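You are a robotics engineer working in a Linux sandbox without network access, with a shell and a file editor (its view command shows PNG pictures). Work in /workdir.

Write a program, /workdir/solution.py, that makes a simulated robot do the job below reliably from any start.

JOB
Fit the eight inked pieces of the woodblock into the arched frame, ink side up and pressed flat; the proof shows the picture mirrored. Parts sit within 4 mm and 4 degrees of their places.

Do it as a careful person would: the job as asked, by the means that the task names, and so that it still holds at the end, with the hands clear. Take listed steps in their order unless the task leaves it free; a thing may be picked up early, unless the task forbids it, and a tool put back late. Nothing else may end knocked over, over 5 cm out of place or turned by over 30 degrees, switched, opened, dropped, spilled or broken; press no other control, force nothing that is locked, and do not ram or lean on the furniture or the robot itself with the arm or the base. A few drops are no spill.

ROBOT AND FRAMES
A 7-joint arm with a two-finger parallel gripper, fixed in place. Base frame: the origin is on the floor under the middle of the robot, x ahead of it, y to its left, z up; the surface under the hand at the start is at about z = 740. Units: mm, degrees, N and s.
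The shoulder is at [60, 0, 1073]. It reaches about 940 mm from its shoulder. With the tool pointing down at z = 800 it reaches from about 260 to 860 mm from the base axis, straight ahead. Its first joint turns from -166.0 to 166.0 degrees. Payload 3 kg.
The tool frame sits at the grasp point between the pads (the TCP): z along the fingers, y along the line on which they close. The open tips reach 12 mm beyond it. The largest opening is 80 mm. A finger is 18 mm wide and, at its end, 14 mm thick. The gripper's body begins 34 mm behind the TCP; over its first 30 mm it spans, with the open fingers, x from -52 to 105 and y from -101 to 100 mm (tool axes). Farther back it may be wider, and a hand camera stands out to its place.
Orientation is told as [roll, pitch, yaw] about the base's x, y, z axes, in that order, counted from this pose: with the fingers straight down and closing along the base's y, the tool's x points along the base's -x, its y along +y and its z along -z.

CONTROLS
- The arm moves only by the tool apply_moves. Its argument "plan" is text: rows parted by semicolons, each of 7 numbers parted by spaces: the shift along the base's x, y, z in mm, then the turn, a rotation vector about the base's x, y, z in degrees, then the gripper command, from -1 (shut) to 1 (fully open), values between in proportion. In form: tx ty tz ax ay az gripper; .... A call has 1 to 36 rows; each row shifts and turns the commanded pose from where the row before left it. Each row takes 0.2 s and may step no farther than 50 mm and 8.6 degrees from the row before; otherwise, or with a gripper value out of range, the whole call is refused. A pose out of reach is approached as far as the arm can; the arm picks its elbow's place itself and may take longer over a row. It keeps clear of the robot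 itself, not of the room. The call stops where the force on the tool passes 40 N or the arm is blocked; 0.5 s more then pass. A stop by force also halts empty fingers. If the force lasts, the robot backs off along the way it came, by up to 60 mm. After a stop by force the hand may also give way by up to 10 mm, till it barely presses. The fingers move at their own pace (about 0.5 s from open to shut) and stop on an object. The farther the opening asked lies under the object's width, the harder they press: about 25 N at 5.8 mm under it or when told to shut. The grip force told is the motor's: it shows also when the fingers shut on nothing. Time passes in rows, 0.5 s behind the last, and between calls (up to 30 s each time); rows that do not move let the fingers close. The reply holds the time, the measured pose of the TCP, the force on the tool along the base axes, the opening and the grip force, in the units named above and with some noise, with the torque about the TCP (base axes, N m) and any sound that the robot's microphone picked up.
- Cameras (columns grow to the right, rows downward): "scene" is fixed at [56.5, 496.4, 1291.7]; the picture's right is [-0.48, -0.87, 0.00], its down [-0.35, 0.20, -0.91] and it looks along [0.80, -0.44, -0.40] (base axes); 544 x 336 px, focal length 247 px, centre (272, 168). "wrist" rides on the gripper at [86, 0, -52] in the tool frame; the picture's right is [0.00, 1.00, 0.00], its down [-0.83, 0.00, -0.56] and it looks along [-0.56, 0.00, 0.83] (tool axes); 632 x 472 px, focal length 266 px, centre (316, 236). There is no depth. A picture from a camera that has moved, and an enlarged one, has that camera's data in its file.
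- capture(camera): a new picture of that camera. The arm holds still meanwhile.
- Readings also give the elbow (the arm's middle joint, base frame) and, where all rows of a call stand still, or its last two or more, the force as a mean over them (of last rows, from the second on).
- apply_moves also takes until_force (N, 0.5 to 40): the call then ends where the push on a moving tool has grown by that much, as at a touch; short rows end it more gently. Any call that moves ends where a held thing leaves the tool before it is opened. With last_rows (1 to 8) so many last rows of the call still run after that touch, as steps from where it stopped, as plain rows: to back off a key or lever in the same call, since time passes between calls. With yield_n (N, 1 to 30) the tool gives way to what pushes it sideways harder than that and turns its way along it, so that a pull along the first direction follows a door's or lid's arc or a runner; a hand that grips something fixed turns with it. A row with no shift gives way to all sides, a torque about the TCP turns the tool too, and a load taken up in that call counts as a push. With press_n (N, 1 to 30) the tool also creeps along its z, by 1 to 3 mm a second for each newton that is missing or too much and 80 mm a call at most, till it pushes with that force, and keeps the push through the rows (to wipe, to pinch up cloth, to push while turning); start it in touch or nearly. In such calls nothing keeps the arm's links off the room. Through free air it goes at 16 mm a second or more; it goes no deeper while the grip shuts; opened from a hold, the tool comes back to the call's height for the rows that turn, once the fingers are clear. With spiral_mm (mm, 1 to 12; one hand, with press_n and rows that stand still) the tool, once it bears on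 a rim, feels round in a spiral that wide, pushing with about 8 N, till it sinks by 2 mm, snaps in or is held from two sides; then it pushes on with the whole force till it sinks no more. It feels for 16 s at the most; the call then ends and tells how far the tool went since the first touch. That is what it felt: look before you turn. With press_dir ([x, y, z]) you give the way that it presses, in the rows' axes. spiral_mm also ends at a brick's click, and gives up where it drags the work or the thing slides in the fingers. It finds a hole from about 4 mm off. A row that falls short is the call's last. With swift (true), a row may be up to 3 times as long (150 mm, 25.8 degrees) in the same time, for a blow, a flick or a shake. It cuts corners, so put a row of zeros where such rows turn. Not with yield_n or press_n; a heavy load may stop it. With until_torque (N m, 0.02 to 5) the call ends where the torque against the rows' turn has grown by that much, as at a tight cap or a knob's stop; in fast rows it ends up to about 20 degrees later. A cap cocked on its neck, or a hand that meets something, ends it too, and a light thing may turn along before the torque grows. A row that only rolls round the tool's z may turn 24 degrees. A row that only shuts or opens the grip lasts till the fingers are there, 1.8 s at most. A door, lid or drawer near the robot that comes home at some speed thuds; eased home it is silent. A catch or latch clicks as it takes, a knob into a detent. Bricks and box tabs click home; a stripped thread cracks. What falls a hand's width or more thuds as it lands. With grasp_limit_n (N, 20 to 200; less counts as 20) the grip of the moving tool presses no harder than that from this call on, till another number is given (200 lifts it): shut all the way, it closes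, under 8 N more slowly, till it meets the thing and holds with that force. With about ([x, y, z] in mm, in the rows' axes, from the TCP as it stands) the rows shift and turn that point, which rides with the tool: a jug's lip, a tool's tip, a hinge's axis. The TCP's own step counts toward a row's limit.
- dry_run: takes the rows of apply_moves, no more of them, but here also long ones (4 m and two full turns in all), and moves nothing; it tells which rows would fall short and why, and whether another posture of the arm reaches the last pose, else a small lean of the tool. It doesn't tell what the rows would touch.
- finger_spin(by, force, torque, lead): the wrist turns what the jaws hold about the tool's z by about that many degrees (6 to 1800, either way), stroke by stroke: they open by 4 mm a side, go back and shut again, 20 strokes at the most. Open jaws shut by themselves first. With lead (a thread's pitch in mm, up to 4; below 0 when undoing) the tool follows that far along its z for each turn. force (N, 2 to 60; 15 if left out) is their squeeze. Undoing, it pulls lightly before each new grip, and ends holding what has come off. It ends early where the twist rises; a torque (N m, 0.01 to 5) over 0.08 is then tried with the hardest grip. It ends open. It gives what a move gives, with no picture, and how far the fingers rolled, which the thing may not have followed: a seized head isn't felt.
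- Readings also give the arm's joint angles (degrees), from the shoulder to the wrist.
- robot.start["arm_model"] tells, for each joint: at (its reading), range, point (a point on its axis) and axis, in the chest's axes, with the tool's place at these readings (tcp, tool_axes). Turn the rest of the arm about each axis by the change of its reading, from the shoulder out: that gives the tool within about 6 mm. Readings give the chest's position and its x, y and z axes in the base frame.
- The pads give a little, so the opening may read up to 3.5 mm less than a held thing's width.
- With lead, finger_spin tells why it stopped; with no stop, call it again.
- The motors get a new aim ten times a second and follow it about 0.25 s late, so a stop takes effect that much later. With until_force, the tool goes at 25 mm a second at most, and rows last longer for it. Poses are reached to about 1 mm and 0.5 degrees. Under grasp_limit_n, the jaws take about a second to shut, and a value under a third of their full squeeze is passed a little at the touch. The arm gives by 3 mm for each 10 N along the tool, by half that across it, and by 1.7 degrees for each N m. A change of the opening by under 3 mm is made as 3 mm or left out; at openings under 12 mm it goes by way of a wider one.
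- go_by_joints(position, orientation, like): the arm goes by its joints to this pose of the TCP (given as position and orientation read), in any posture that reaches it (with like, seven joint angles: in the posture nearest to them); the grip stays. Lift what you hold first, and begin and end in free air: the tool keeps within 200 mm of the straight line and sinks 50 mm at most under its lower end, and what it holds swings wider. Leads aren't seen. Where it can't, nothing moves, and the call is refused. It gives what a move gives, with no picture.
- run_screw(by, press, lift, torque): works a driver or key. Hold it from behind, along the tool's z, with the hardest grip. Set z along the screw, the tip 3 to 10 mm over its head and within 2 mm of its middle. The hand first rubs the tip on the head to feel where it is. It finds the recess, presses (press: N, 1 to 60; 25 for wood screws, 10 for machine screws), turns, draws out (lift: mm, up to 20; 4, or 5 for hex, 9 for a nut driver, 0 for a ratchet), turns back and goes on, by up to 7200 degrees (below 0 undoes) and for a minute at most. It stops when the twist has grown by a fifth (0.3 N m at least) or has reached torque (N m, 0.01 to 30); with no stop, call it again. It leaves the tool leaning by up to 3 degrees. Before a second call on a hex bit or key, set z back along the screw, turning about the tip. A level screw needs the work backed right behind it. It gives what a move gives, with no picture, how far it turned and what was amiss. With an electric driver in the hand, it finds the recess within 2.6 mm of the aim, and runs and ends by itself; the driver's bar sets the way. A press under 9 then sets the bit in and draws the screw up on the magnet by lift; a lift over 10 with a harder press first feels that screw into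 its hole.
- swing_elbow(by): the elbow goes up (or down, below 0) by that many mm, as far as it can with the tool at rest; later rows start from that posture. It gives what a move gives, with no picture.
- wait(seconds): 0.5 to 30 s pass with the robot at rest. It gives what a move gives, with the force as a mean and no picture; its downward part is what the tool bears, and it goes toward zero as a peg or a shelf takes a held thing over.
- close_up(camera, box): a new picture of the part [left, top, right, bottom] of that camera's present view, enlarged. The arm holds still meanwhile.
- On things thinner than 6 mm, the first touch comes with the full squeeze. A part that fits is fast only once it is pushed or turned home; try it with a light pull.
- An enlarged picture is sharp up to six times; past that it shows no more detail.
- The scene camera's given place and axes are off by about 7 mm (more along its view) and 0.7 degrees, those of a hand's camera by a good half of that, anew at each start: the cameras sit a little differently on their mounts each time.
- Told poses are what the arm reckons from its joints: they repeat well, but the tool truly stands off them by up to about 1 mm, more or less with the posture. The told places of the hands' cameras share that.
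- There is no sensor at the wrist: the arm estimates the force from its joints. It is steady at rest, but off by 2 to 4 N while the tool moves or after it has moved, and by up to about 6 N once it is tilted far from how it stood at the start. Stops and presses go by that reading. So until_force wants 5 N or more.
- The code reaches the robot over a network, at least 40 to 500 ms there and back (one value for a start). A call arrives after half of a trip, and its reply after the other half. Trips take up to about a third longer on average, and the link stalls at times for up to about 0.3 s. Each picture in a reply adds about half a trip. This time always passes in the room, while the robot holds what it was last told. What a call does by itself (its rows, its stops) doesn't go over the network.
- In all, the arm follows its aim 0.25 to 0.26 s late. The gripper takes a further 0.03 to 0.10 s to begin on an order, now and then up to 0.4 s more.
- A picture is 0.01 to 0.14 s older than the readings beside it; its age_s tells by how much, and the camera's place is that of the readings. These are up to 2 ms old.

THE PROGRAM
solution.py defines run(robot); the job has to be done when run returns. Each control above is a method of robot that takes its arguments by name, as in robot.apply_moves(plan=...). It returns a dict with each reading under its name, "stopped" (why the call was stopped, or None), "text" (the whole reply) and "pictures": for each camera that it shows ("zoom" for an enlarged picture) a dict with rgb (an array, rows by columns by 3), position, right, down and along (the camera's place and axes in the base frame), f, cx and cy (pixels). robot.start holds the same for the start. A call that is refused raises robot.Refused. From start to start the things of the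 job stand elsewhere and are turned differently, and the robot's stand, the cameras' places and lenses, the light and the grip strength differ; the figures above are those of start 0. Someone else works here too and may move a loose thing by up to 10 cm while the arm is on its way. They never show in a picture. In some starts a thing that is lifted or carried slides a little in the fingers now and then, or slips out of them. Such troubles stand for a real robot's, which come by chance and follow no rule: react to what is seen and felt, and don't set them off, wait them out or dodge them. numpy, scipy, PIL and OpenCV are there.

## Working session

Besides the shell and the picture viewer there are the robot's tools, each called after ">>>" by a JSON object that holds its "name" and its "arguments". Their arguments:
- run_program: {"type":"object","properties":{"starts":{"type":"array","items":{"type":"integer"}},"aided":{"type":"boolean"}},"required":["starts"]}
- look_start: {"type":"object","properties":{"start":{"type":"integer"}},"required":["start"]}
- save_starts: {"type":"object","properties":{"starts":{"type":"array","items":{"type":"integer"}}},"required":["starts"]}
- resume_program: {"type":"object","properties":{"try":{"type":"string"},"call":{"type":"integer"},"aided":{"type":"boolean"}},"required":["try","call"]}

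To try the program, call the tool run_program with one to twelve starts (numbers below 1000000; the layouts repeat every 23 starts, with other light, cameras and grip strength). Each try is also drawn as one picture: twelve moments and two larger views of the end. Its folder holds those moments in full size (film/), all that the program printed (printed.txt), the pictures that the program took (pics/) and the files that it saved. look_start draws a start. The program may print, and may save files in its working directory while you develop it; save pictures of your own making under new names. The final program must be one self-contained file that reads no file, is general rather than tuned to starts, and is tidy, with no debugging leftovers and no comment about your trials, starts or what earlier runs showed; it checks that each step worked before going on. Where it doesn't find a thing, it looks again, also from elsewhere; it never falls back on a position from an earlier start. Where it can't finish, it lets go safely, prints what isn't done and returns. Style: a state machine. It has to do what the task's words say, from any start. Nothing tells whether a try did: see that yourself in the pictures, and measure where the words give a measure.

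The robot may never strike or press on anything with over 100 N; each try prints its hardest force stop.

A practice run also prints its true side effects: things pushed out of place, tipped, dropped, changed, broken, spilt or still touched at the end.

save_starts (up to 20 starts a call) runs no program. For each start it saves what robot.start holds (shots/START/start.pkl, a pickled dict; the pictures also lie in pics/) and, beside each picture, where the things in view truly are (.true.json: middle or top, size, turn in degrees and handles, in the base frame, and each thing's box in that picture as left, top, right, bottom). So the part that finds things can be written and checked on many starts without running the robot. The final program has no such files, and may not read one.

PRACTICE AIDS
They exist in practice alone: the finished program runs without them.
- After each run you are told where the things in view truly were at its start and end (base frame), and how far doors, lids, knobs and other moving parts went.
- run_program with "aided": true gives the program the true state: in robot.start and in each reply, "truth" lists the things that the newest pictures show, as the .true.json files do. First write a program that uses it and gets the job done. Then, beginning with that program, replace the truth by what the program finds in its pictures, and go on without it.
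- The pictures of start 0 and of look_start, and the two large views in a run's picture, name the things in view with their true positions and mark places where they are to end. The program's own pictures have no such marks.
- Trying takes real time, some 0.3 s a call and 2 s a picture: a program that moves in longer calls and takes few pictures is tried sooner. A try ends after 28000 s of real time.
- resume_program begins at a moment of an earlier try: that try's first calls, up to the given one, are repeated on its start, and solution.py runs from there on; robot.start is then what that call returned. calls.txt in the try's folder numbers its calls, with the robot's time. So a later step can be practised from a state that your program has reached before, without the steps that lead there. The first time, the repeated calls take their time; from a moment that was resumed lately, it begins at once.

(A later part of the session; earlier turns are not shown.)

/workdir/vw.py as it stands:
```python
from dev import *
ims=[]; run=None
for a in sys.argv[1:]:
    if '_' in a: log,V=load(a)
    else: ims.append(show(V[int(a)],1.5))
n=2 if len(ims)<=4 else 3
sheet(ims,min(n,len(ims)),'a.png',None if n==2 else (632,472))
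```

>>> {"name": "run_program", "arguments": {"starts": [255,292,259,261,288,282,277,205,216,239,274,278], "aided": true}}

```text
start 255: the program ran to its end; ended at 530 s after 280 calls; force stops 0; side effects: none; picture: runs/025_start255/film.png
truly, at the start (base frame, mm): arched block frame middle [568.0, 50.0, 762.0], turned -90.0 degrees; street piece middle [452.0, 305.0, 761.0], turned 126.0 degrees; gabled house piece middle [553.0, 458.0, 757.0], turned -66.0 degrees; stepped house piece middle [726.0, -255.0, 763.0], turned -141.0 degrees; low house piece middle [730.0, 18.0, 763.0], turned -135.0 degrees; tree piece middle [425.0, 15.0, 751.0], turned -18.0 degrees; sun piece middle [459.0, -291.0, 760.0], turned -173.0 degrees; day sky piece middle [657.0, 276.0, 763.0], turned -53.0 degrees; evening sky piece middle [699.0, -75.0, 763.0], turned -91.0 degrees; inking board middle [625.0, 50.0, 746.0], turned -90.0 degrees
truly, at the end (base frame, mm): arched block frame middle [568.0, 50.0, 762.0], turned -90.0 degrees; street piece middle [511.0, 50.0, 772.0], turned -90.0 degrees; gabled house piece middle [556.0, 126.0, 772.0], turned -91.0 degrees; stepped house piece middle [558.0, 80.0, 772.0], turned -90.0 degrees; low house piece middle [548.0, 30.0, 772.0], turned -90.0 degrees; tree piece middle [559.0, -24.0, 772.0], turned -90.0 degrees; sun piece middle [594.0, 30.0, 772.0], turned -89.0 degrees; day sky piece middle [607.0, 91.0, 772.0], turned -90.0 degrees; evening sky piece middle [609.0, -10.0, 772.0], turned -91.0 degrees; inking board middle [625.0, 50.0, 746.0], turned -90.0 degrees; yellow t-shirt middle [948.0, -80.0, 762.0], its own corners (two of the hem, then the upper outer ends) [[999.0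, -57.0, 743.0], [944.0, -86.0, 742.0], [916.0, -18.0, 741.0], [992.0, -195.0, 741.0]], the middle of its top edge [903.0, -115.0, 742.0], 22% lying open; woodcut proof middle [959.0, 250.0, 860.0], turned -93.0 degrees
seated 8 pics 73 real 643 press:step>check choose:step>nudge nudge:step>check

start 292: the program ran to its end; ended at 1007 s after 472 calls; force stops 0; side effects: none; picture: runs/025_start292/film.png
truly, at the start (base frame, mm): arched block frame middle [510.0, 434.0, 762.0], turned -45.0 degrees; street piece middle [205.0, 539.0, 759.0], turned 53.0 degrees; gabled house piece middle [238.0, 684.0, 763.0], turned -49.0 degrees; stepped house piece middle [834.0, 358.0, 763.0], turned -76.0 degrees; low house piece middle [538.0, 642.0, 763.0], turned 129.0 degrees; tree piece middle [501.0, 211.0, 751.0], turned 121.0 degrees; sun piece middle [695.0, 127.0, 763.0], turned -163.0 degrees; day sky piece middle [419.0, 697.0, 763.0], turned 127.0 degrees; evening sky piece middle [664.0, 566.0, 763.0], turned 38.0 degrees
truly, at the end (base frame, mm): arched block frame middle [510.0, 434.0, 762.0], turned -45.0 degrees; street piece middle [471.0, 394.0, 772.0], turned -45.0 degrees; gabled house piece middle [447.0, 479.0, 772.0], turned -45.0 degrees; stepped house piece middle [482.0, 449.0, 772.0], turned -45.0 degrees; low house piece middle [510.0, 406.0, 772.0], turned -45.0 degrees; tree piece middle [556.0, 377.0, 772.0], turned -45.0 degrees; sun piece middle [542.0, 439.0, 772.0], turned -44.0 degrees; day sky piece middle [508.0, 491.0, 772.0], turned -45.0 degrees; evening sky piece middle [581.0, 421.0, 772.0], turned -44.0 degrees; inking board middle [550.0, 475.0, 746.0], turned -45.0 degrees; yellow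 t-shirt middle [868.0, 614.0, 762.0], its own corners (two of the hem, then the upper outer ends) [[888.0, 666.0, 743.0], [870.0, 607.0, 742.0], [802.0, 635.0, 741.0], [981.0, 564.0, 741.0]], the middle of its top edge [861.0, 557.0, 742.0], 22% lying open; woodcut proof middle [559.0, 855.0, 860.0], turned -49.0 degrees
seated 8 pics 190 real 1169 carry:stre!slip recover:stre>find_pieces take:stre>set_aside set_aside:stre>push_over push_over:stre>find_pieces take:stre>set_aside set_aside:stre>push_over push_over:stre>find_pieces take:stre>set_aside set_aside:stre!slip recover:stre>find_pieces take:stre>set_aside set_aside:stre>push_over push_over:stre>find_pieces

start 259: the program ran to its end; ended at 649 s after 335 calls; force stops 0; side effects: none; picture: runs/025_start259/film.png
truly, at the start (base frame, mm): arched block frame middle [560.0, 105.0, 762.0], turned -91.0 degrees; street piece middle [493.0, 360.0, 763.0], turned 87.0 degrees; gabled house piece middle [612.0, 431.0, 763.0], turned 0.0 degrees; stepped house piece middle [619.0, -194.0, 763.0], turned -174.0 degrees; low house piece middle [713.0, 145.0, 763.0], turned 84.0 degrees; tree piece middle [449.0, -99.0, 760.0], turned -170.0 degrees; sun piece middle [545.0, -171.0, 763.0], turned 172.0 degrees; day sky piece middle [687.0, 353.0, 763.0], turned 81.0 degrees; evening sky piece middle [705.0, 16.0, 763.0], turned 81.0 degrees; inking board middle [617.0, 104.0, 746.0], turned -91.0 degrees
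truly, at the end (base frame, mm): arched block frame middle [561.0, 105.0, 762.0], turned -91.0 degrees; street piece middle [504.0, 105.0, 772.0], turned -91.0 degrees; gabled house piece middle [548.0, 181.0, 772.0], turned -91.0 degrees; stepped house piece middle [550.0, 134.0, 772.0], turned -91.0 degrees; low house piece middle [541.0, 86.0, 772.0], turned -91.0 degrees; tree piece middle [551.0, 32.0, 772.0], turned -91.0 degrees; sun piece middle [586.0, 85.0, 772.0], turned -91.0 degrees; day sky piece middle [600.0, 145.0, 772.0], turned -91.0 degrees; evening sky piece middle [600.0, 44.0, 772.0], turned -91.0 degrees; inking board middle [618.0, 104.0, 746.0], turned -91.0 degrees; yellow t-shirt middle [948.0, -30.0, 762.0], its own corners (two of the hem, then the upper outer ends) [[999.0, -7.0, 743.0], [944.0, -36.0, 742.0], [916.0, 32.0, 741.0], [992.0, -145.0, 741.0]], the middle of its top edge [903.0, -65.0, 742.0], 22% lying open; woodcut proof middle [983.0, 277.0, 860.0], turned -87.0 degrees
seated 8 pics 96 real 739 lower:gabl>align align:gabl>put_back put_back:gabl>find_pieces press:step>check choose:step>nudge nudge:step>check choose:step>nudge nudge:step>check align:even>put_back put_back:even!slip recover:even>find_pieces choose:low >nudge nudge:low >check

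start 261: the program ran to its end; ended at 487 s after 250 calls; force stops 0; side effects: none; picture: runs/025_start261/film.png
truly, at the start (base frame, mm): arched block frame middle [568.0, 100.0, 762.0], turned -90.0 degrees; street piece middle [443.0, 350.0, 758.0], turned 76.0 degrees; gabled house piece middle [568.0, 466.0, 763.0], turned -49.0 degrees; stepped house piece middle [622.0, -217.0, 763.0], turned -43.0 degrees; low house piece middle [588.0, 274.0, 763.0], turned -112.0 degrees; tree piece middle [492.0, -78.0, 763.0], turned -87.0 degrees; sun piece middle [721.0, -162.0, 763.0], turned -40.0 degrees; day sky piece middle [691.0, 350.0, 763.0], turned 82.0 degrees; evening sky piece middle [766.0, 158.0, 763.0], turned -165.0 degrees
truly, at the end (base frame, mm): arched block frame middle [568.0, 100.0, 762.0], turned -90.0 degrees; street piece middle [512.0, 100.0, 772.0], turned -90.0 degrees; gabled house piece middle [556.0, 176.0, 772.0], turned -90.0 degrees; stepped house piece middle [558.0, 130.0, 772.0], turned -90.0 degrees; low house piece middle [548.0, 81.0, 772.0], turned -90.0 degrees; tree piece middle [560.0, 27.0, 772.0], turned -90.0 degrees; sun piece middle [593.0, 80.0, 772.0], turned -90.0 degrees; day sky piece middle [607.0, 141.0, 772.0], turned -90.0 degrees; evening sky piece middle [609.0, 39.0, 772.0], turned -90.0 degrees; inking board middle [625.0, 100.0, 746.0], turned -90.0 degrees; woodcut proof middle [962.0, 274.0, 860.0], turned -87.0 degrees; yellow t-shirt middle [948.0, -30.0, 762.0], its own corners (two of the hem, then the upper outer ends) [[999.0, -7.0, 743.0], [944.0, -36.0, 742.0], [916.0, 32.0, 741.0], [992.0, -145.0, 741.0]], the middle of its top edge [903.0, -65.0, 742.0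], 22% lying open
seated 8 pics 68 real 578 press:step>check choose:step>nudge nudge:step>check

start 288: the program ran to its end; ended at 504 s after 264 calls; force stops 0; side effects: none; picture: runs/025_start288/film.png
truly, at the start (base frame, mm): arched block frame middle [568.0, 50.0, 762.0], turned -90.0 degrees; street piece middle [497.0, 305.0, 763.0], turned 88.0 degrees; gabled house piece middle [587.0, 334.0, 763.0], turned -176.0 degrees; stepped house piece middle [580.0, -210.0, 763.0], turned 127.0 degrees; low house piece middle [587.0, 217.0, 763.0], turned -108.0 degrees; tree piece middle [427.0, -45.0, 751.0], turned 95.0 degrees; sun piece middle [489.0, -303.0, 763.0], turned 175.0 degrees; day sky piece middle [727.0, 289.0, 763.0], turned 29.0 degrees; evening sky piece middle [758.0, 7.0, 763.0], turned 38.0 degrees; inking board middle [625.0, 50.0, 746.0], turned -90.0 degrees
truly, at the end (base frame, mm): arched block frame middle [568.0, 50.0, 762.0], turned -90.0 degrees; street piece middle [512.0, 50.0, 772.0], turned -90.0 degrees; gabled house piece middle [555.0, 126.0, 772.0], turned -90.0 degrees; stepped house piece middle [558.0, 80.0, 772.0], turned -90.0 degrees; low house piece middle [548.0, 31.0, 772.0], turned -91.0 degrees; tree piece middle [559.0, -23.0, 772.0], turned -90.0 degrees; sun piece middle [593.0, 31.0, 772.0], turned -90.0 degrees; day sky piece middle [607.0, 91.0, 772.0], turned -90.0 degrees; evening sky piece middle [609.0, -10.0, 772.0], turned -90.0 degrees; inking board middle [625.0, 50.0, 746.0], turned -90.0 degrees; yellow t-shirt middle [948.0, -80.0, 762.0], its own corners (two of the hem, then the upper outer ends) [[999.0, -57.0, 743.0], [944.0, -86.0, 742.0], [916.0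, -18.0, 741.0], [992.0, -195.0, 741.0]], the middle of its top edge [903.0, -115.0, 742.0], 22% lying open; woodcut proof middle [961.0, 256.0, 860.0], turned -91.0 degrees
seated 8 pics 70 real 608 close_in:stre>approach

start 282: the program ran to its end; ended at 652 s after 323 calls; force stops 0; side effects: none; picture: runs/025_start282/film.png
truly, at the start (base frame, mm): arched block frame middle [560.0, 105.0, 762.0], turned -91.0 degrees; street piece middle [493.0, 360.0, 763.0], turned 87.0 degrees; gabled house piece middle [612.0, 431.0, 763.0], turned 0.0 degrees; stepped house piece middle [619.0, -194.0, 763.0], turned -174.0 degrees; low house piece middle [713.0, 145.0, 763.0], turned 84.0 degrees; tree piece middle [449.0, -99.0, 760.0], turned -170.0 degrees; sun piece middle [545.0, -171.0, 763.0], turned 172.0 degrees; day sky piece middle [687.0, 353.0, 763.0], turned 81.0 degrees; evening sky piece middle [705.0, 16.0, 763.0], turned 81.0 degrees; inking board middle [617.0, 104.0, 746.0], turned -91.0 degrees
truly, at the end (base frame, mm): arched block frame middle [561.0, 105.0, 762.0], turned -91.0 degrees; street piece middle [504.0, 105.0, 772.0], turned -91.0 degrees; gabled house piece middle [550.0, 181.0, 772.0], turned -91.0 degrees; stepped house piece middle [551.0, 134.0, 772.0], turned -90.0 degrees; low house piece middle [540.0, 85.0, 772.0], turned -91.0 degrees; tree piece middle [552.0, 32.0, 772.0], turned -91.0 degrees; sun piece middle [586.0, 85.0, 772.0], turned -90.0 degrees; day sky piece middle [600.0, 145.0, 772.0], turned -90.0 degrees; evening sky piece middle [601.0, 44.0, 772.0], turned -91.0 degrees; inking board middle [618.0, 104.0, 746.0], turned -91.0 degrees; yellow t-shirt middle [948.0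, -30.0, 762.0], its own corners (two of the hem, then the upper outer ends) [[999.0, -7.0, 743.0], [944.0, -36.0, 742.0], [916.0, 32.0, 741.0], [992.0, -145.0, 741.0]], the middle of its top edge [903.0, -65.0, 742.0], 22% lying open; woodcut proof middle [983.0, 277.0, 860.0], turned -87.0 degrees
seated 8 pics 89 real 715 press:tree>check choose:tree>nudge nudge:tree>check choose:tree>nudge nudge:tree>check choose:tree>nudge nudge:tree>check press:step>check choose:step>nudge nudge:step>check carry:day !slip recover:day >find_pieces carry:sun!slip recover:sun>find_pieces

start 277: the program ran to its end; ended at 564 s after 283 calls; force stops 0; side effects: none; picture: runs/025_start277/film.png
truly, at the start (base frame, mm): arched block frame middle [618.0, -100.0, 762.0], turned -90.0 degrees; street piece middle [503.0, 149.0, 761.0], turned 39.0 degrees; gabled house piece middle [634.0, 291.0, 760.0], turned -53.0 degrees; stepped house piece middle [498.0, -416.0, 759.0], turned 68.0 degrees; low house piece middle [644.0, 76.0, 763.0], turned -40.0 degrees; tree piece middle [480.0, -294.0, 751.0], turned 172.0 degrees; sun piece middle [552.0, -500.0, 758.0], turned -5.0 degrees; day sky piece middle [788.0, 133.0, 763.0], turned 44.0 degrees; evening sky piece middle [686.0, -301.0, 763.0], turned 16.0 degrees
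truly, at the end (base frame, mm): arched block frame middle [618.0, -100.0, 762.0], turned -90.0 degrees; street piece middle [562.0, -100.0, 772.0], turned -90.0 degrees; gabled house piece middle [605.0, -24.0, 772.0], turned -90.0 degrees; stepped house piece middle [608.0, -71.0, 772.0], turned -90.0 degrees; low house piece middle [598.0, -120.0, 772.0], turned -90.0 degrees; tree piece middle [610.0, -173.0, 772.0], turned -90.0 degrees; sun piece middle [643.0, -120.0, 772.0], turned -90.0 degrees; day sky piece middle [657.0, -60.0, 772.0], turned -90.0 degrees; evening sky piece middle [659.0, -160.0, 772.0], turned -90.0 degrees; inking board middle [675.0, -100.0, 746.0], turned -90.0 degrees; yellow t-shirt middle [998.0, -230.0, 762.0], its own corners (two of the hem, then the upper outer ends) [[1049.0, -207.0, 743.0], [994.0, -236.0, 742.0], [966.0, -168.0, 741.0], [1042.0, -345.0, 741.0]], the middle of its top edge [953.0, -265.0, 742.0], 22% lying open; woodcut proof middle [982.0, 152.0, 860.0], turned -92.0 degrees
seated 8 pics 83 real 651 take:low !slip recover:low >find_pieces carry:day !slip recover:day >find_pieces

start 205: the program ran to its end; ended at 532 s after 256 calls; force stops 0; side effects: none; picture: runs/025_start205/film.png
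truly, at the start (base frame, mm): arched block frame middle [503.0, 448.0, 762.0], turned -46.0 degrees; street piece middle [215.0, 647.0, 763.0], turned -2.0 degrees; gabled house piece middle [304.0, 767.0, 763.0], turned -31.0 degrees; stepped house piece middle [620.0, 130.0, 757.0], turned -66.0 degrees; low house piece middle [556.0, 619.0, 763.0], turned -74.0 degrees; tree piece middle [458.0, 258.0, 751.0], turned 109.0 degrees; sun piece middle [776.0, 137.0, 751.0], turned 101.0 degrees; day sky piece middle [407.0, 691.0, 763.0], turned -118.0 degrees; evening sky piece middle [709.0, 503.0, 763.0], turned -43.0 degrees
truly, at the end (base frame, mm): arched block frame middle [504.0, 448.0, 762.0], turned -46.0 degrees; street piece middle [463.0, 409.0, 772.0], turned -46.0 degrees; gabled house piece middle [443.0, 496.0, 772.0], turned -47.0 degrees; stepped house piece middle [477.0, 463.0, 772.0], turned -46.0 degrees; low house piece middle [504.0, 420.0, 772.0], turned -47.0 degrees; tree piece middle [549.0, 390.0, 772.0], turned -46.0 degrees; sun piece middle [537.0, 451.0, 772.0], turned -47.0 degrees; day sky piece middle [504.0, 504.0, 772.0], turned -47.0 degrees; evening sky piece middle [575.0, 433.0, 772.0], turned -46.0 degrees; inking board middle [545.0, 487.0, 746.0], turned -46.0 degrees; woodcut proof middle [641.0, 844.0, 860.0], turned -31.0 degrees; yellow t-shirt middle [869.0, 614.0, 762.0], its own corners (two of the hem, then the upper outer ends) [[888.0, 666.0, 743.0], [870.0, 607.0, 742.0], [802.0, 635.0, 741.0], [981.0, 563.0, 741.0]], the middle of its top edge [861.0, 557.0, 742.0], 22% lying open
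seated 8 pics 70 real 629 lower:even>align

start 216: the program ran to its end; ended at 506 s after 257 calls; force stops 0; side effects: none; picture: runs/025_start216/film.png
truly, at the start (base frame, mm): arched block frame middle [562.0, -28.0, 762.0], turned -91.0 degrees; street piece middle [450.0, 246.0, 751.0], turned -90.0 degrees; gabled house piece middle [683.0, 334.0, 763.0], turned -96.0 degrees; stepped house piece middle [744.0, -321.0, 763.0], turned -162.0 degrees; low house piece middle [757.0, 25.0, 763.0], turned -140.0 degrees; tree piece middle [503.0, -246.0, 763.0], turned -138.0 degrees; sun piece middle [416.0, -349.0, 751.0], turned 153.0 degrees; day sky piece middle [694.0, 198.0, 763.0], turned 57.0 degrees; evening sky piece middle [711.0, -155.0, 763.0], turned 118.0 degrees
truly, at the end (base frame, mm): arched block frame middle [562.0, -28.0, 762.0], turned -91.0 degrees; street piece middle [506.0, -26.0, 772.0], turned -91.0 degrees; gabled house piece middle [552.0, 48.0, 772.0], turned -91.0 degrees; stepped house piece middle [553.0, 2.0, 772.0], turned -91.0 degrees; low house piece middle [543.0, -47.0, 772.0], turned -91.0 degrees; tree piece middle [553.0, -100.0, 772.0], turned -91.0 degrees; sun piece middle [588.0, -48.0, 772.0], turned -89.0 degrees; day sky piece middle [602.0, 12.0, 772.0], turned -91.0 degrees; evening sky piece middle [602.0, -89.0, 772.0], turned -91.0 degrees; inking board middle [619.0, -29.0, 746.0], turned -91.0 degrees; woodcut proof middle [951.0, 150.0, 860.0], turned -91.0 degrees; yellow t-shirt middle [948.0, -180.0, 762.0], its own corners (two of the hem, then the upper outer ends) [[999.0, -157.0, 743.0], [944.0, -186.0, 742.0], [916.0, -118.0, 741.0], [992.0, -295.0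, 741.0]], the middle of its top edge [903.0, -215.0, 742.0], 22% lying open
seated 8 pics 73 real 594 approach:day >find_pieces choose:tree>nudge nudge:tree>check

start 239: the program ran to its end; ended at 544 s after 258 calls; force stops 0; side effects: none; picture: runs/025_start239/film.png
truly, at the start (base frame, mm): arched block frame middle [562.0, -28.0, 762.0], turned -91.0 degrees; street piece middle [450.0, 246.0, 751.0], turned -90.0 degrees; gabled house piece middle [683.0, 334.0, 763.0], turned -96.0 degrees; stepped house piece middle [744.0, -321.0, 763.0], turned -162.0 degrees; low house piece middle [757.0, 25.0, 763.0], turned -140.0 degrees; tree piece middle [503.0, -246.0, 763.0], turned -138.0 degrees; sun piece middle [416.0, -349.0, 751.0], turned 153.0 degrees; day sky piece middle [694.0, 198.0, 763.0], turned 57.0 degrees; evening sky piece middle [711.0, -155.0, 763.0], turned 118.0 degrees
truly, at the end (base frame, mm): arched block frame middle [562.0, -28.0, 762.0], turned -91.0 degrees; street piece middle [505.0, -26.0, 772.0], turned -91.0 degrees; gabled house piece middle [551.0, 49.0, 772.0], turned -91.0 degrees; stepped house piece middle [552.0, 2.0, 772.0], turned -92.0 degrees; low house piece middle [541.0, -46.0, 772.0], turned -91.0 degrees; tree piece middle [553.0, -101.0, 772.0], turned -91.0 degrees; sun piece middle [587.0, -48.0, 772.0], turned -91.0 degrees; day sky piece middle [602.0, 12.0, 772.0], turned -91.0 degrees; evening sky piece middle [602.0, -89.0, 772.0], turned -91.0 degrees; inking board middle [619.0, -29.0, 746.0], turned -91.0 degrees; woodcut proof middle [951.0, 150.0, 860.0], turned -91.0 degrees; yellow t-shirt middle [948.0, -180.0, 762.0], its own corners (two of the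 hem, then the upper outer ends) [[999.0, -157.0, 743.0], [944.0, -186.0, 742.0], [916.0, -118.0, 741.0], [992.0, -295.0, 741.0]], the middle of its top edge [903.0, -215.0, 742.0], 22% lying open
seated 8 pics 69 real 630 lower:sun>align

start 274: the program ran to its end; ended at 594 s after 275 calls; force stops 0; side effects: none; picture: runs/025_start274/film.png
truly, at the start (base frame, mm): arched block frame middle [503.0, 448.0, 762.0], turned -46.0 degrees; street piece middle [215.0, 647.0, 763.0], turned -2.0 degrees; gabled house piece middle [304.0, 768.0, 763.0], turned -31.0 degrees; stepped house piece middle [620.0, 130.0, 757.0], turned -66.0 degrees; low house piece middle [555.0, 619.0, 763.0], turned -74.0 degrees; tree piece middle [457.0, 258.0, 751.0], turned 110.0 degrees; sun piece middle [776.0, 137.0, 751.0], turned 101.0 degrees; day sky piece middle [406.0, 692.0, 763.0], turned -118.0 degrees; evening sky piece middle [709.0, 503.0, 763.0], turned -43.0 degrees
truly, at the end (base frame, mm): arched block frame middle [504.0, 448.0, 762.0], turned -46.0 degrees; street piece middle [463.0, 409.0, 772.0], turned -46.0 degrees; gabled house piece middle [442.0, 495.0, 772.0], turned -46.0 degrees; stepped house piece middle [476.0, 463.0, 772.0], turned -46.0 degrees; low house piece middle [503.0, 420.0, 772.0], turned -46.0 degrees; tree piece middle [548.0, 390.0, 772.0], turned -46.0 degrees; sun piece middle [536.0, 451.0, 772.0], turned -46.0 degrees; day sky piece middle [504.0, 505.0, 772.0], turned -46.0 degrees; evening sky piece middle [575.0, 434.0, 772.0], turned -46.0 degrees; inking board middle [545.0, 488.0, 746.0], turned -46.0 degrees; woodcut proof middle [641.0, 844.0, 860.0], turned -31.0 degrees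; yellow t-shirt middle [868.0, 614.0, 762.0], its own corners (two of the hem, then the upper outer ends) [[888.0, 666.0, 743.0], [870.0, 607.0, 742.0], [802.0, 635.0, 741.0], [981.0, 564.0, 741.0]], the middle of its top edge [861.0, 557.0, 742.0], 22% lying open
seated 8 pics 72 real 654 press:tree>check choose:tree>nudge nudge:tree>check lower:even>align

start 278: the program ran to its end; ended at 490 s after 246 calls; force stops 0; side effects: none; picture: runs/025_start278/film.png
truly, at the start (base frame, mm): arched block frame middle [568.0, 50.0, 762.0], turned -90.0 degrees; street piece middle [452.0, 305.0, 761.0], turned 126.0 degrees; gabled house piece middle [553.0, 458.0, 757.0], turned -66.0 degrees; stepped house piece middle [726.0, -255.0, 763.0], turned -141.0 degrees; low house piece middle [730.0, 18.0, 763.0], turned -135.0 degrees; tree piece middle [425.0, 15.0, 751.0], turned -18.0 degrees; sun piece middle [459.0, -291.0, 760.0], turned -173.0 degrees; day sky piece middle [657.0, 276.0, 763.0], turned -53.0 degrees; evening sky piece middle [699.0, -75.0, 763.0], turned -91.0 degrees; inking board middle [625.0, 50.0, 746.0], turned -90.0 degrees
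truly, at the end (base frame, mm): arched block frame middle [568.0, 50.0, 762.0], turned -90.0 degrees; street piece middle [512.0, 50.0, 772.0], turned -90.0 degrees; gabled house piece middle [556.0, 126.0, 772.0], turned -90.0 degrees; stepped house piece middle [559.0, 79.0, 772.0], turned -90.0 degrees; low house piece middle [548.0, 30.0, 772.0], turned -91.0 degrees; tree piece middle [560.0, -23.0, 772.0], turned -90.0 degrees; sun piece middle [594.0, 31.0, 772.0], turned -90.0 degrees; day sky piece middle [608.0, 90.0, 772.0], turned -90.0 degrees; evening sky piece middle [609.0, -10.0, 772.0], turned -90.0 degrees; inking board middle [625.0, 50.0, 746.0], turned -90.0 degrees; yellow t-shirt middle [948.0, -80.0, 762.0], its own corners (two of the hem, then the upper outer ends) [[999.0, -57.0, 743.0], [944.0, -86.0, 742.0], [916.0, -18.0, 741.0], [992.0, -195.0, 741.0]], the middle of its top edge [903.0, -115.0, 742.0], 22% lying open; woodcut proof middle [959.0, 250.0, 860.0], turned -93.0 degrees
seated 8 pics 66 real 579 press:step>check choose:step>nudge nudge:step>check
```

```bash
cd /workdir && grep -v "^     mv" runs/025_start292/trace.txt | cut -c1-230 | head -70
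```

```text
[18] find_frame None -> feel_floor #0(fram 0.56/0.90) #1(fram 0.32/0.58) #2(fram 0.96/1.00) frame [509.13,433.25,775.17] mount [85.7,-0.4,-50.3]
[32] feel_floor None -> calibrate frame [509.13,433.25,772.3] mount [85.7,-0.4,-50.3]
[47] calibrate None -> find_pieces #3(fram 0.96/0.96) #4(fram 0.96/1.00) #5(fram 0.90/1.00) #6(fram 0.85/1.00) frame [510.29,433.89,772.3] mount [84.05,0.79,-47.02]
[81] find_pieces None -> check #7 #8(stre 0.99/1.00 i0.78) #9(gabl 0.96/0.99 i0.70) #10(tree 0.98/1.00 i0.72) #11(step 0.26/0.96 i0.25) #12(low  0.98/0.99 i0.70) #13(day  0.96/0.59 i0.88) #14(even 0.99/0.98 i0.88) #15(sun 0.97/1.0
[85] check None -> choose #20(fram 0.99/0.91) fr [510.62,433.48,-44.61] off 
[89] approach street -> close_in #21(stre 0.95/0.99) piece [209.67,540.07,771.39] tilt 5 r 561 grasp [-22.,-1.8,3.] hd 0 lean 0 roll 0 w 20 c 0.1
[91] close_in street -> take #22(stre 0.97/0.98)
[96] take street -> carry
carry street INTERRUPTED stopped in row 8: the held thing left the tool; the commanded pose is now the measured one
A move ended early: stopped in row 8: the held thing left the tool; the commanded pose is now the measured one
[101] recover street -> find_pieces
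[134] find_pieces street -> check #24 #25(tree 0.99/1.00 i0.75) #26(step 0.89/0.59 i0.66) #27(low  0.97/0.99 i0.75) #28(day  0.97/0.98 i0.88) #29(sun 0.32/0.70 i0.29) #30(stre 0.99/1.00 i0.03) #31 #32(gabl 0.95/1.00 i0.64) #33(str
[142] check street -> choose #38(fram 0.98/0.91) fr [510.33,433.88,-44.65] off 
[148] approach street -> close_in #39(stre 0.94/1.00 i0.01) piece [319.06,455.63,762.91] tilt 93 r 524 grasp [1.38,14.41,-11.] hd 175 lean 92 roll 57 w 22 c 0.0 tip 22
[150] close_in street -> take #40(stre 0.93/0.96)
[155] take street -> set_aside
[161] set_aside street -> push_over
[168] push_over street -> find_pieces
[217] find_pieces street -> check #41 #42(gabl 0.98/1.00 i0.64) #43(tree 0.99/1.00 i0.72) #44(step 0.95/0.55 i0.89) #45(step 0.59/0.30) #46(low  0.97/0.99 i0.74) #47(day  0.97/0.98 i0.88) #48(sun 0.46/0.64 i0.55) #49(stre 0.98/1.0
[226] check street -> choose #57(fram 0.99/0.91) fr [510.35,433.56,-44.59] off 
[232] approach street -> close_in #58(stre 0.96/1.00 i0.00) piece [283.89,457.14,760.86] tilt 93 r 509 grasp [1.13,14.35,-11.] hd 175 lean 92 roll 57 w 22 c 0.0 tip 22
[233] close_in street -> take #59(stre 0.92/0.97)
[238] take street -> set_aside
[246] set_aside street -> push_over
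[253] push_over street -> find_pieces
[314] find_pieces street -> check #60 #61(tree 0.99/1.00 i0.73) #62(step 0.20/0.97 i0.06) #63(day  0.99/0.42 i0.83) #64(sun 0.93/0.97 i0.91) #65(stre 0.53/0.92 i0.03) #66(stre 0.49/0.73 i0.08) #67 #68(stre 0.96/0.70 i0.64) #69(ste
[319] check street -> choose #77(fram 0.99/0.91) fr [510.42,433.64,-44.65] off 
[322] approach street -> close_in #78(stre 0.97/0.95 i0.12) piece [309.23,399.95,759.89] tilt 88 r 471 grasp [0.88,14.07,-11.] hd -4 lean 88 roll -57 w 22 c 0.0 tip 22
[324] close_in street -> take #79(stre 0.99/0.91)
[329] take street -> set_aside
set_aside street INTERRUPTED stopped in row 4: the held thing left the tool; the commanded pose is now the measured one
A move ended early: stopped in row 4: the held thing left the tool; the commanded pose is now the measured one
[334] recover street -> find_pieces
[378] find_pieces street -> check #80 #81(tree 0.95/1.00 i0.71) #82(step 0.92/0.94 i0.87) #83(low  0.89/0.99 i0.74) #84(day  0.96/0.98 i0.87) #85(sun 0.46/0.25 i0.79) #86(stre 0.98/1.00 i0.02) #87 #88(stre 0.87/1.00 i0.56) #89(gab
[386] check street -> choose #94(fram 0.99/0.91) fr [510.37,433.74,-44.58] off 
[390] approach street -> close_in #95(stre 0.97/0.94 i0.11) piece [322.22,404.5,760.08] tilt 88 r 482 grasp [0.94,14.09,-11.] hd -4 lean 88 roll -57 w 22 c 0.0 tip 22
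[393] close_in street -> take #96(stre 0.98/0.91)
[398] take street -> set_aside
[404] set_aside street -> push_over
[411] push_over street -> find_pieces
[494] find_pieces street -> check #97 #98(tree 0.98/1.00 i0.70) #99(step 0.43/0.51 i0.05) #100(low  0.97/0.53 i0.69) #101(day  0.88/0.68 i0.70) #102(sun 0.88/0.75 i0.84) #103(stre 0.30/0.75 i0.02) #104(stre 0.54/0.16 i0.00) #105 #
[499] check street -> choose #118(fram 0.99/0.91) fr [510.22,433.6,-44.6] off 
[502] approach street -> close_in #119(stre 0.94/0.94 i0.12) piece [290.2,436.74,760.15] tilt 88 r 494 grasp [0.84,14.06,-11.] hd -3 lean 87 roll -57 w 22 c 0.0 tip 22
[507] close_in street -> take #120(stre 0.94/0.91)
[512] take street -> set_aside
[519] set_aside street -> push_over
[526] push_over street -> find_pieces
[550] find_pieces street -> check #121 #122(stre 0.93/1.00 i0.68) #123(tree 0.97/1.00 i0.70) #124(step 0.19/0.98 i0.01) #125(sun 0.91/0.97 i0.89) #126 #127(step 0.98/0.70 i0.79) #128(even 0.89/0.98 i0.86) #129 #130(gabl 0.99/0.99 
[555] check street -> choose #134(fram 0.99/0.91) fr [510.05,433.77,-44.61] off 
[559] approach street -> close_in #135(stre 0.95/0.99) piece [255.63,395.43,762.14] tilt 0 r 441 grasp [-22.,-1.8,3.] hd 0 lean 0 roll 0 w 20 c 0.1
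[562] close_in street -> take #136(stre 0.96/0.98)
[568] take street -> carry
[573] carry street -> align #137(stre 0.99/0.45) inhand [0.16,-0.3,-0.81,-0.11,0.11,0.13] w 19.5
[577] align street -> align #138(stre 0.98/0.45)(fram 0.99/0.44) err [-0.39,0.13,-10.39,-0.1,-0.21,0.19] entry [0.,0.] fr [509.63,434.43,-44.52]
[577] align street -> lower #139(stre 0.98/0.45)(fram 0.99/0.39) err [-0.61,0.21,-0.13,0.07,0.19,0.12] entry [0.,0.] fr [509.78,434.38,-44.56]
[584] lower street -> let_go
[587] let_go street -> check
[591] check street -> choose #140(fram 0.99/0.75)(stre 0.95/1.00 i0.70) fr [510.18,433.64,-44.56] off st[0.7,0.4,-0.2]
[623] press street -> choose
[626] approach gabled house -> close_in #141(gabl 0.99/0.99) piece [235.36,680.73,774.3] tilt 0 r 703 grasp [-0.25,0.,3.] hd 90 lean 0 roll 0 w 47 c -2.8
[628] close_in gabled house -> take #142(gabl 0.99/0.99)
[633] take gabled house -> carry
[636] carry gabled house -> align #143(gabl 0.98/0.74) inhand [-0.16,-0.33,0.29,0.06,-0.11,-0.17] w 46.4
[638] align gabled house -> align #144(gabl 0.98/0.74)(fram 0.95/0.53) err [-0.31,0.17,-10.03,-0.33,-0.03,0.07] entry [1.5,1.] fr [510.27,433.85,-44.64]
[638] align gabled house -> lower #145(gabl 0.95/0.74)(fram 0.95/0.49) err [-1.64,-0.75,-0.47,-0.09,-0.12,0.11] entry [1.5,1.] fr [510.2,433.81,-44.62]
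[646] lower gabled house -> let_go
[648] let_go gabled house -> check
[651] check gabled house -> choose #146(fram 0.99/0.76)(gabl 0.93/0.97 i0.70)(stre 0.95/0.94 i0.70) fr [510.37,433.76,-44.63] off st[0.5,-0.,0.1] ga[0.6,-0.4,0.1]
[662] press gabled house -> choose
[668] approach tree -> close_in #147(tree 0.95/0.99) piece [503.94,212.9,761.98] tilt 0 r 492 grasp [-0.31,0.,3.] hd 90 lean 0 roll 0 w 53 c -2.7
```

```bash
cd /workdir && grep -v "^     mv" runs/025_start259/trace.txt | cut -c1-210 | sed -n 14,110p
```

```text
[104] check street -> choose #22(fram 0.97/0.76)(stre 0.96/1.00 i0.66) fr [560.56,104.39,-90.82] off st[0.3,-0.5,0.1]
[136] press street -> choose
[139] approach gabled house -> close_in #23(gabl 0.96/0.99) piece [612.6,426.51,773.82] tilt 0 r 698 grasp [-0.25,0.,3.] hd 90 lean 0 roll 0 w 47 c -2.8
[142] close_in gabled house -> take #24(gabl 0.97/0.99)
[147] take gabled house -> carry
[151] carry gabled house -> align #25(gabl 0.89/0.74) inhand [0.42,0.12,0.37,0.74,0.02,0.13] w 46.2
[154] align gabled house -> align #26(gabl 0.97/0.75)(fram 0.92/0.49) err [-0.25,0.6,-10.94,0.02,-0.68,0.04] entry [0.5,0.] fr [560.09,104.58,-90.79]
[154] align gabled house -> lower #27(gabl 0.99/0.75)(fram 0.92/0.45) err [-0.18,0.35,-0.39,0.21,-0.03,-0.01] entry [0.5,0.] fr [559.9,104.68,-90.82]
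[165] lower gabled house -> align
[165] align gabled house -> put_back #28(gabl 0.73/0.76) err [-0.6,0.44,-0.18,0.22,0.37,0.09] entry [0.5,0.] fr [559.9,104.68,-90.82]
[174] put_back gabled house -> find_pieces
[185] find_pieces gabled house -> check #29 #30(gabl 0.97/0.99 i0.67) #31(low  0.97/0.99 i0.69) #32(day  0.98/0.98 i0.86) #33(even 0.91/0.97 i0.91) #34 #35(tree 0.97/1.00 i0.78) #36(step 0.98/0.99 i0.75) #37(su
[196] check gabled house -> choose #38(fram 0.95/0.75)(stre 0.95/1.00 i0.65) fr [560.16,104.1,-90.76] off st[0.2,-0.4,0.2]
[200] approach gabled house -> close_in #39(gabl 0.97/0.99) piece [612.43,427.02,773.81] tilt 0 r 698 grasp [-0.25,-6.,3.] hd 90 lean 0 roll 0 w 47 c -1.9
[204] close_in gabled house -> take #40(gabl 0.97/0.99)
[209] take gabled house -> carry
[213] carry gabled house -> align #41(gabl 0.90/0.73) inhand [-0.45,0.11,-0.23,0.42,-0.38,0.07] w 46.2
[215] align gabled house -> align #42(gabl 0.98/0.74)(fram 0.92/0.49) err [1.06,0.37,-9.95,0.64,-0.35,-0.08] entry [0.5,0.] fr [559.77,104.7,-90.83]
[215] align gabled house -> lower #43(gabl 0.98/0.74)(fram 0.94/0.44) err [-0.38,-0.35,-0.29,-0.05,-0.13,-0.1] entry [0.5,0.] fr [559.88,104.6,-90.87]
[223] lower gabled house -> let_go
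[225] let_go gabled house -> check
[227] check gabled house -> choose #44(fram 0.95/0.72)(gabl 0.90/0.99 i0.67)(stre 0.92/0.95 i0.66) fr [560.63,104.17,-90.76] off st[0.2,-0.5,0.2] ga[0.2,-0.2,0.4]
[239] press gabled house -> choose
[243] approach tree -> close_in #45(tree 0.93/0.99) piece [444.5,-96.22,770.] tilt 18 r 396 grasp [-0.31,0.,3.] hd 90 lean 0 roll 0 w 53 c -2.3
[246] close_in tree -> take #46(tree 0.94/0.99)
[251] take tree -> carry
[255] carry tree -> align #47(tree 0.94/0.77) inhand [0.53,0.16,0.58,0.11,0.08,-0.05] w 52.5
[259] align tree -> align #48(tree 0.93/0.78)(fram 0.89/0.49) err [-0.12,-0.03,-10.52,-0.26,-0.,-0.03] entry [1.,0.] fr [560.28,104.52,-90.84]
[259] align tree -> lower #49(tree 0.97/0.77)(fram 0.88/0.44) err [-1.44,0.37,0.11,-0.18,0.14,0.04] entry [1.,0.] fr [560.14,104.72,-90.82]
[267] lower tree -> let_go
[270] let_go tree -> check
[272] check tree -> choose #50(fram 0.96/0.68)(tree 0.95/0.99 i0.81)(gabl 0.90/0.99 i0.67)(stre 0.91/0.95 i0.69) fr [560.49,104.18,-90.83] off st[0.2,-0.5,0.2] ga[0.1,-0.2,0.4] tr[0.3,0.4,-0.1]
[284] press tree -> choose
[287] approach stepped house -> close_in #51(step 0.95/1.00) piece [619.3,-190.7,774.85] tilt 0 r 591 grasp [0.,-0.,3.] hd 90 lean 0 roll 0 w 45 c -2.8
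[292] close_in stepped house -> take #52(step 0.97/1.00)
[298] take stepped house -> carry
[301] carry stepped house -> align #53(step 0.99/0.77) inhand [0.55,0.16,0.49,0.55,-0.38,-0.08] w 44.4
[304] align stepped house -> align #54(step 0.90/0.78)(fram 0.87/0.63) err [0.17,0.81,-10.9,-0.25,-0.46,-0.21] entry [1.,-1.5] fr [560.19,104.68,-90.78]
[304] align stepped house -> lower #55(step 0.88/0.78)(fram 0.90/0.58) err [-0.47,1.65,0.38,0.08,-0.11,-0.16] entry [1.,-1.5] fr [560.24,104.78,-90.83]
[311] lower stepped house -> let_go
[313] let_go stepped house -> check
[316] check stepped house -> choose #56(fram 0.94/0.68)(step 0.79/0.98 i0.83)(tree 0.93/0.99 i0.81)(gabl 0.93/0.86 i0.65)(stre 0.89/0.93 i0.71) fr [560.36,104.55,-90.78] off st[0.2,-0.5,0.2] ga[0.,-0.2,0.4] tr[
[328] press stepped house -> check
[330] check stepped house -> choose #57(fram 1.00/0.67)(step 0.77/0.98 i0.83)(tree 0.95/0.99 i0.82)(gabl 0.93/0.85 i0.65)(stre 0.89/0.91 i0.70) fr [560.45,104.45,-90.87] off st[0.2,-0.4,0.2] ga[-0.1,-0.2,0.4] t
[330] choose stepped house -> nudge
[342] nudge stepped house -> check
[344] check stepped house -> choose #58(fram 0.96/0.67)(step 0.82/0.98 i0.82)(tree 0.94/0.99 i0.81)(gabl 0.92/0.85 i0.65)(stre 0.89/0.92 i0.71) fr [560.57,104.5,-90.82] off st[0.2,-0.5,0.2] ga[0.,-0.2,0.4] tr[0
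[344] choose stepped house -> nudge
[356] nudge stepped house -> check
[358] check stepped house -> choose #59(fram 0.96/0.67)(step 0.81/0.99 i0.83)(tree 0.93/0.99 i0.82)(gabl 0.89/0.85 i0.66)(stre 0.90/0.89 i0.71) fr [560.4,104.23,-90.84] off st[0.2,-0.5,0.2] ga[0.1,-0.2,0.2] tr[
[365] approach low house -> close_in #60(low  0.97/0.99) piece [713.21,144.64,773.78] tilt 1 r 669 grasp [0.65,-0.,3.] hd 90 lean 0 roll 0 w 51 c -2.7
[368] close_in low house -> take #61(low  0.97/0.99)
[374] take low house -> carry
[380] carry low house -> align #62(low  0.87/0.77) inhand [-0.56,0.14,-0.83,0.21,-0.12,-0.2] w 50.3
[384] align low house -> align #63(low  0.92/0.77)(fram 0.86/0.59) err [0.32,0.43,-10.06,0.37,-0.77,-0.19] entry [0.,-0.5] fr [560.14,104.73,-90.84]
[389] align low house -> align #64(low  0.90/0.77)(fram 0.88/0.55) err [-0.01,-0.28,0.33,-0.21,0.16,-0.36] entry [0.,-0.5] fr [560.35,104.44,-90.88]
[389] align low house -> lower #65(low  0.90/0.77)(fram 0.88/0.55) err [-0.59,0.69,0.32,-0.04,-0.25,0.12] entry [0.,-0.5] fr [560.17,104.8,-90.88]
[395] lower low house -> let_go
[398] let_go low house -> check
[400] check low house -> choose #66(fram 0.99/0.68)(low  0.90/0.99 i0.76)(step 0.91/0.89 i0.81)(tree 0.96/0.90 i0.82)(gabl 0.92/0.85 i0.66)(stre 0.91/0.90 i0.71) fr [560.32,104.25,-90.82] off st[0.2,-0.5,0.2] g
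[412] press low house -> choose
[415] approach day sky -> close_in #67(day  0.93/0.95) piece [681.82,348.85,774.11] tilt 0 r 713 grasp [0.48,-1.67,3.] hd 16 lean 0 roll 0 w 49 c 0.9
[417] close_in day sky -> take #68(day  0.97/0.90)
[422] take day sky -> carry
[428] carry day sky -> align #69(day  0.98/0.76) inhand [-0.28,-0.12,-0.33,0.53,0.03,-0.02] w 47.4
[435] align day sky -> align #70(day  0.94/0.76)(fram 0.94/0.48) err [0.4,0.44,-10.51,-0.41,-0.08,0.11] entry [0.5,0.5] fr [560.84,105.46,-90.93]
[435] align day sky -> lower #71(day  0.95/0.76)(fram 0.93/0.43) err [-0.26,-0.76,-0.19,0.11,0.26,0.17] entry [0.5,0.5] fr [560.82,105.4,-90.87]
[441] lower day sky -> let_go
[444] let_go day sky -> check
[448] check day sky -> choose #72(fram 0.96/0.58)(day  0.83/0.78 i0.88)(low  0.85/0.99 i0.74)(step 0.94/0.84 i0.79)(tree 0.97/0.90 i0.82)(gabl 0.66/0.85 i0.65)(stre 0.96/0.90 i0.69) fr [560.51,104.48,-90.78] of
[482] press day sky -> choose
[487] approach evening sky -> close_in #73(even 0.91/0.98) piece [703.81,19.07,774.86] tilt 1 r 644 grasp [10.39,-8.02,3.] hd 102 lean 0 roll 0 w 56 c -0.0
[492] close_in evening sky -> take #74(even 0.90/0.84)
[498] take evening sky -> carry
[504] carry evening sky -> align #75(even 0.91/0.64) inhand [0.51,0.31,0.78,-0.48,0.69,-0.47] w 51.8
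[504] align evening sky -> put_back #76(even 0.49/0.65) err [-0.63,0.1,-10.09,-0.18,-0.03,-0.04] entry [1.5,-1.] fr [560.51,104.48,-90.78]
put_back evening sky INTERRUPTED stopped in row 25: the held thing left the tool; the commanded pose is now the measured one
A move ended early: stopped in row 25: the held thing left the tool; the commanded pose is now the measured one
[513] recover evening sky -> find_pieces
[519] find_pieces evening sky -> check #77 #78(even 0.96/1.00 i0.87) #79(sun 0.98/1.00 i0.60)
[522] check evening sky -> choose #80(fram 0.97/0.57)(day  0.79/0.78 i0.87)(low  0.88/0.99 i0.74)(step 0.96/0.84 i0.78)(tree 0.97/0.90 i0.82)(gabl 0.74/0.85 i0.66)(stre 0.95/0.90 i0.68) fr [560.4,104.43,-90.85]
[526] approach evening sky -> close_in #81(even 0.95/0.97) piece [696.2,19.57,774.21] tilt 1 r 637 grasp [10.39,-8.02,3.] hd -78 lean 0 roll 0 w 56 c -0.0
[528] close_in evening sky -> take #82(even 0.96/0.96)
[533] take evening sky -> carry
[539] carry evening sky -> align #83(even 0.95/0.83) inhand [0.73,0.29,0.42,-0.16,0.51,0.82] w 55.1
[544] align evening sky -> align #84(even 0.91/0.81)(fram 0.84/0.39) err [0.15,-0.55,-9.82,0.04,0.07,-0.13] entry [1.5,-1.] fr [561.31,104.58,-90.84]
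[544] align evening sky -> lower #85(even 0.93/0.81)(fram 0.70/0.38) err [-1.78,1.24,-0.22,-0.16,0.06,-0.09] entry [1.5,-1.] fr [561.36,104.45,-90.93]
[553] lower evening sky -> let_go
[556] let_go evening sky -> check
[561] check evening sky -> choose #86(fram 1.00/0.49)(even 0.82/0.87 i0.88)(day  0.77/0.79 i0.87)(low  0.86/0.99 i0.74)(step 0.96/0.84 i0.78)(tree 0.89/0.90 i0.80)(gabl 0.70/0.85 i0.66)(stre 0.96/0.85 i0.70) fr
[561] choose low house -> nudge
[574] nudge low house -> check
[576] check low house -> choose #87(fram 0.98/0.49)(even 0.79/0.87 i0.88)(day  0.71/0.79 i0.87)(low  0.80/0.99 i0.73)(step 0.94/0.84 i0.79)(tree 0.83/0.90 i0.79)(gabl 0.71/0.85 i0.65)(stre 0.94/0.80 i0.70) fr [
[590] press evening sky -> choose
[592] approach sun -> close_in #88(sun 0.94/0.99) piece [543.63,-173.26,774.75] tilt 0 r 514 grasp [0.,4.07,3.] hd 180 lean 0 roll 0 w 42 c -0.9
[597] close_in sun -> take #89(sun 0.94/0.93)
[602] take sun -> carry
```

```bash
cd /workdir && python vw.py 025_start292 39 58 78 95 119 135 && grep -n -A22 "^\[155\] take street" runs/025_start292/trace.txt | cut -c1-200
```

```text
20:[155] take street -> set_aside
21-     mv 15 [0.,0.,-30.21] {'until_force': 6} -> [275.6, 476.3, 781.2] F [-1.2, 0.9, 0.3] w 21.4 stopped in row 11: the force on the tool changed by as much as was ask 
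22-[161] set_aside street -> push_over
23-[168] push_over street -> find_pieces
24-[217] find_pieces street -> check #41 #42(gabl 0.98/1.00 i0.64) #43(tree 0.99/1.00 i0.72) #44(step 0.95/0.55 i0.89) #45(step 0.59/0.30) #46(low  0.97/0.99 i0.74) #47(day  0.97/0.98 i0.88) #48(sun 0
25-[226] check street -> choose #57(fram 0.99/0.91) fr [510.35,433.56,-44.59] off 
26-[232] approach street -> close_in #58(stre 0.96/1.00 i0.00) piece [283.89,457.14,760.86] tilt 93 r 509 grasp [1.13,14.35,-11.] hd 175 lean 92 roll 57 w 22 c 0.0 tip 22
27-[233] close_in street -> take #59(stre 0.92/0.97)
28-     mv 9 [-0.05,0.3,-18.] {'until_force': 8} -> [279.1, 465.7, 775.5] F [-0.4, -0.2, -0.9] w 34.1  
29-[238] take street -> set_aside
30-     mv 16 [0.,0.,-31.73] {'until_force': 6} -> [302.1, 404.4, 775.2] F [1.4, 1.9, -0.1] w 21.4 stopped in row 15: the force on the tool changed by as much as was ask 
31-[246] set_aside street -> push_over
32-[253] push_over street -> find_pieces
33-[314] find_pieces street -> check #60 #61(tree 0.99/1.00 i0.73) #62(step 0.20/0.97 i0.06) #63(day  0.99/0.42 i0.83) #64(sun 0.93/0.97 i0.91) #65(stre 0.53/0.92 i0.03) #66(stre 0.49/0.73 i0.08) #67 
34-[319] check street -> choose #77(fram 0.99/0.91) fr [510.42,433.64,-44.65] off 
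35-[322] approach street -> close_in #78(stre 0.97/0.95 i0.12) piece [309.23,399.95,759.89] tilt 88 r 471 grasp [0.88,14.07,-11.] hd -4 lean 88 roll -57 w 22 c 0.0 tip 22
36-[324] close_in street -> take #79(stre 0.99/0.91)
37-     mv 9 [-0.14,0.13,-18.] {'until_force': 8} -> [298.0, 402.6, 773.7] F [-0.2, -0.8, 0.8] w 35.0  
38-[329] take street -> set_aside
39-     mv 6 [17.38,47.83,-5.01] {} -> [312.8, 438.9, 832.9] F [0.8, 1.0, -0.2] w 0.0 stopped in row 4: the held thing left the tool; the commanded pose is  
40-set_aside street INTERRUPTED stopped in row 4: the held thing left the tool; the commanded pose is now the measured one
41-A move ended early: stopped in row 4: the held thing left the tool; the commanded pose is now the measured one
42-[334] recover street -> find_pieces
```

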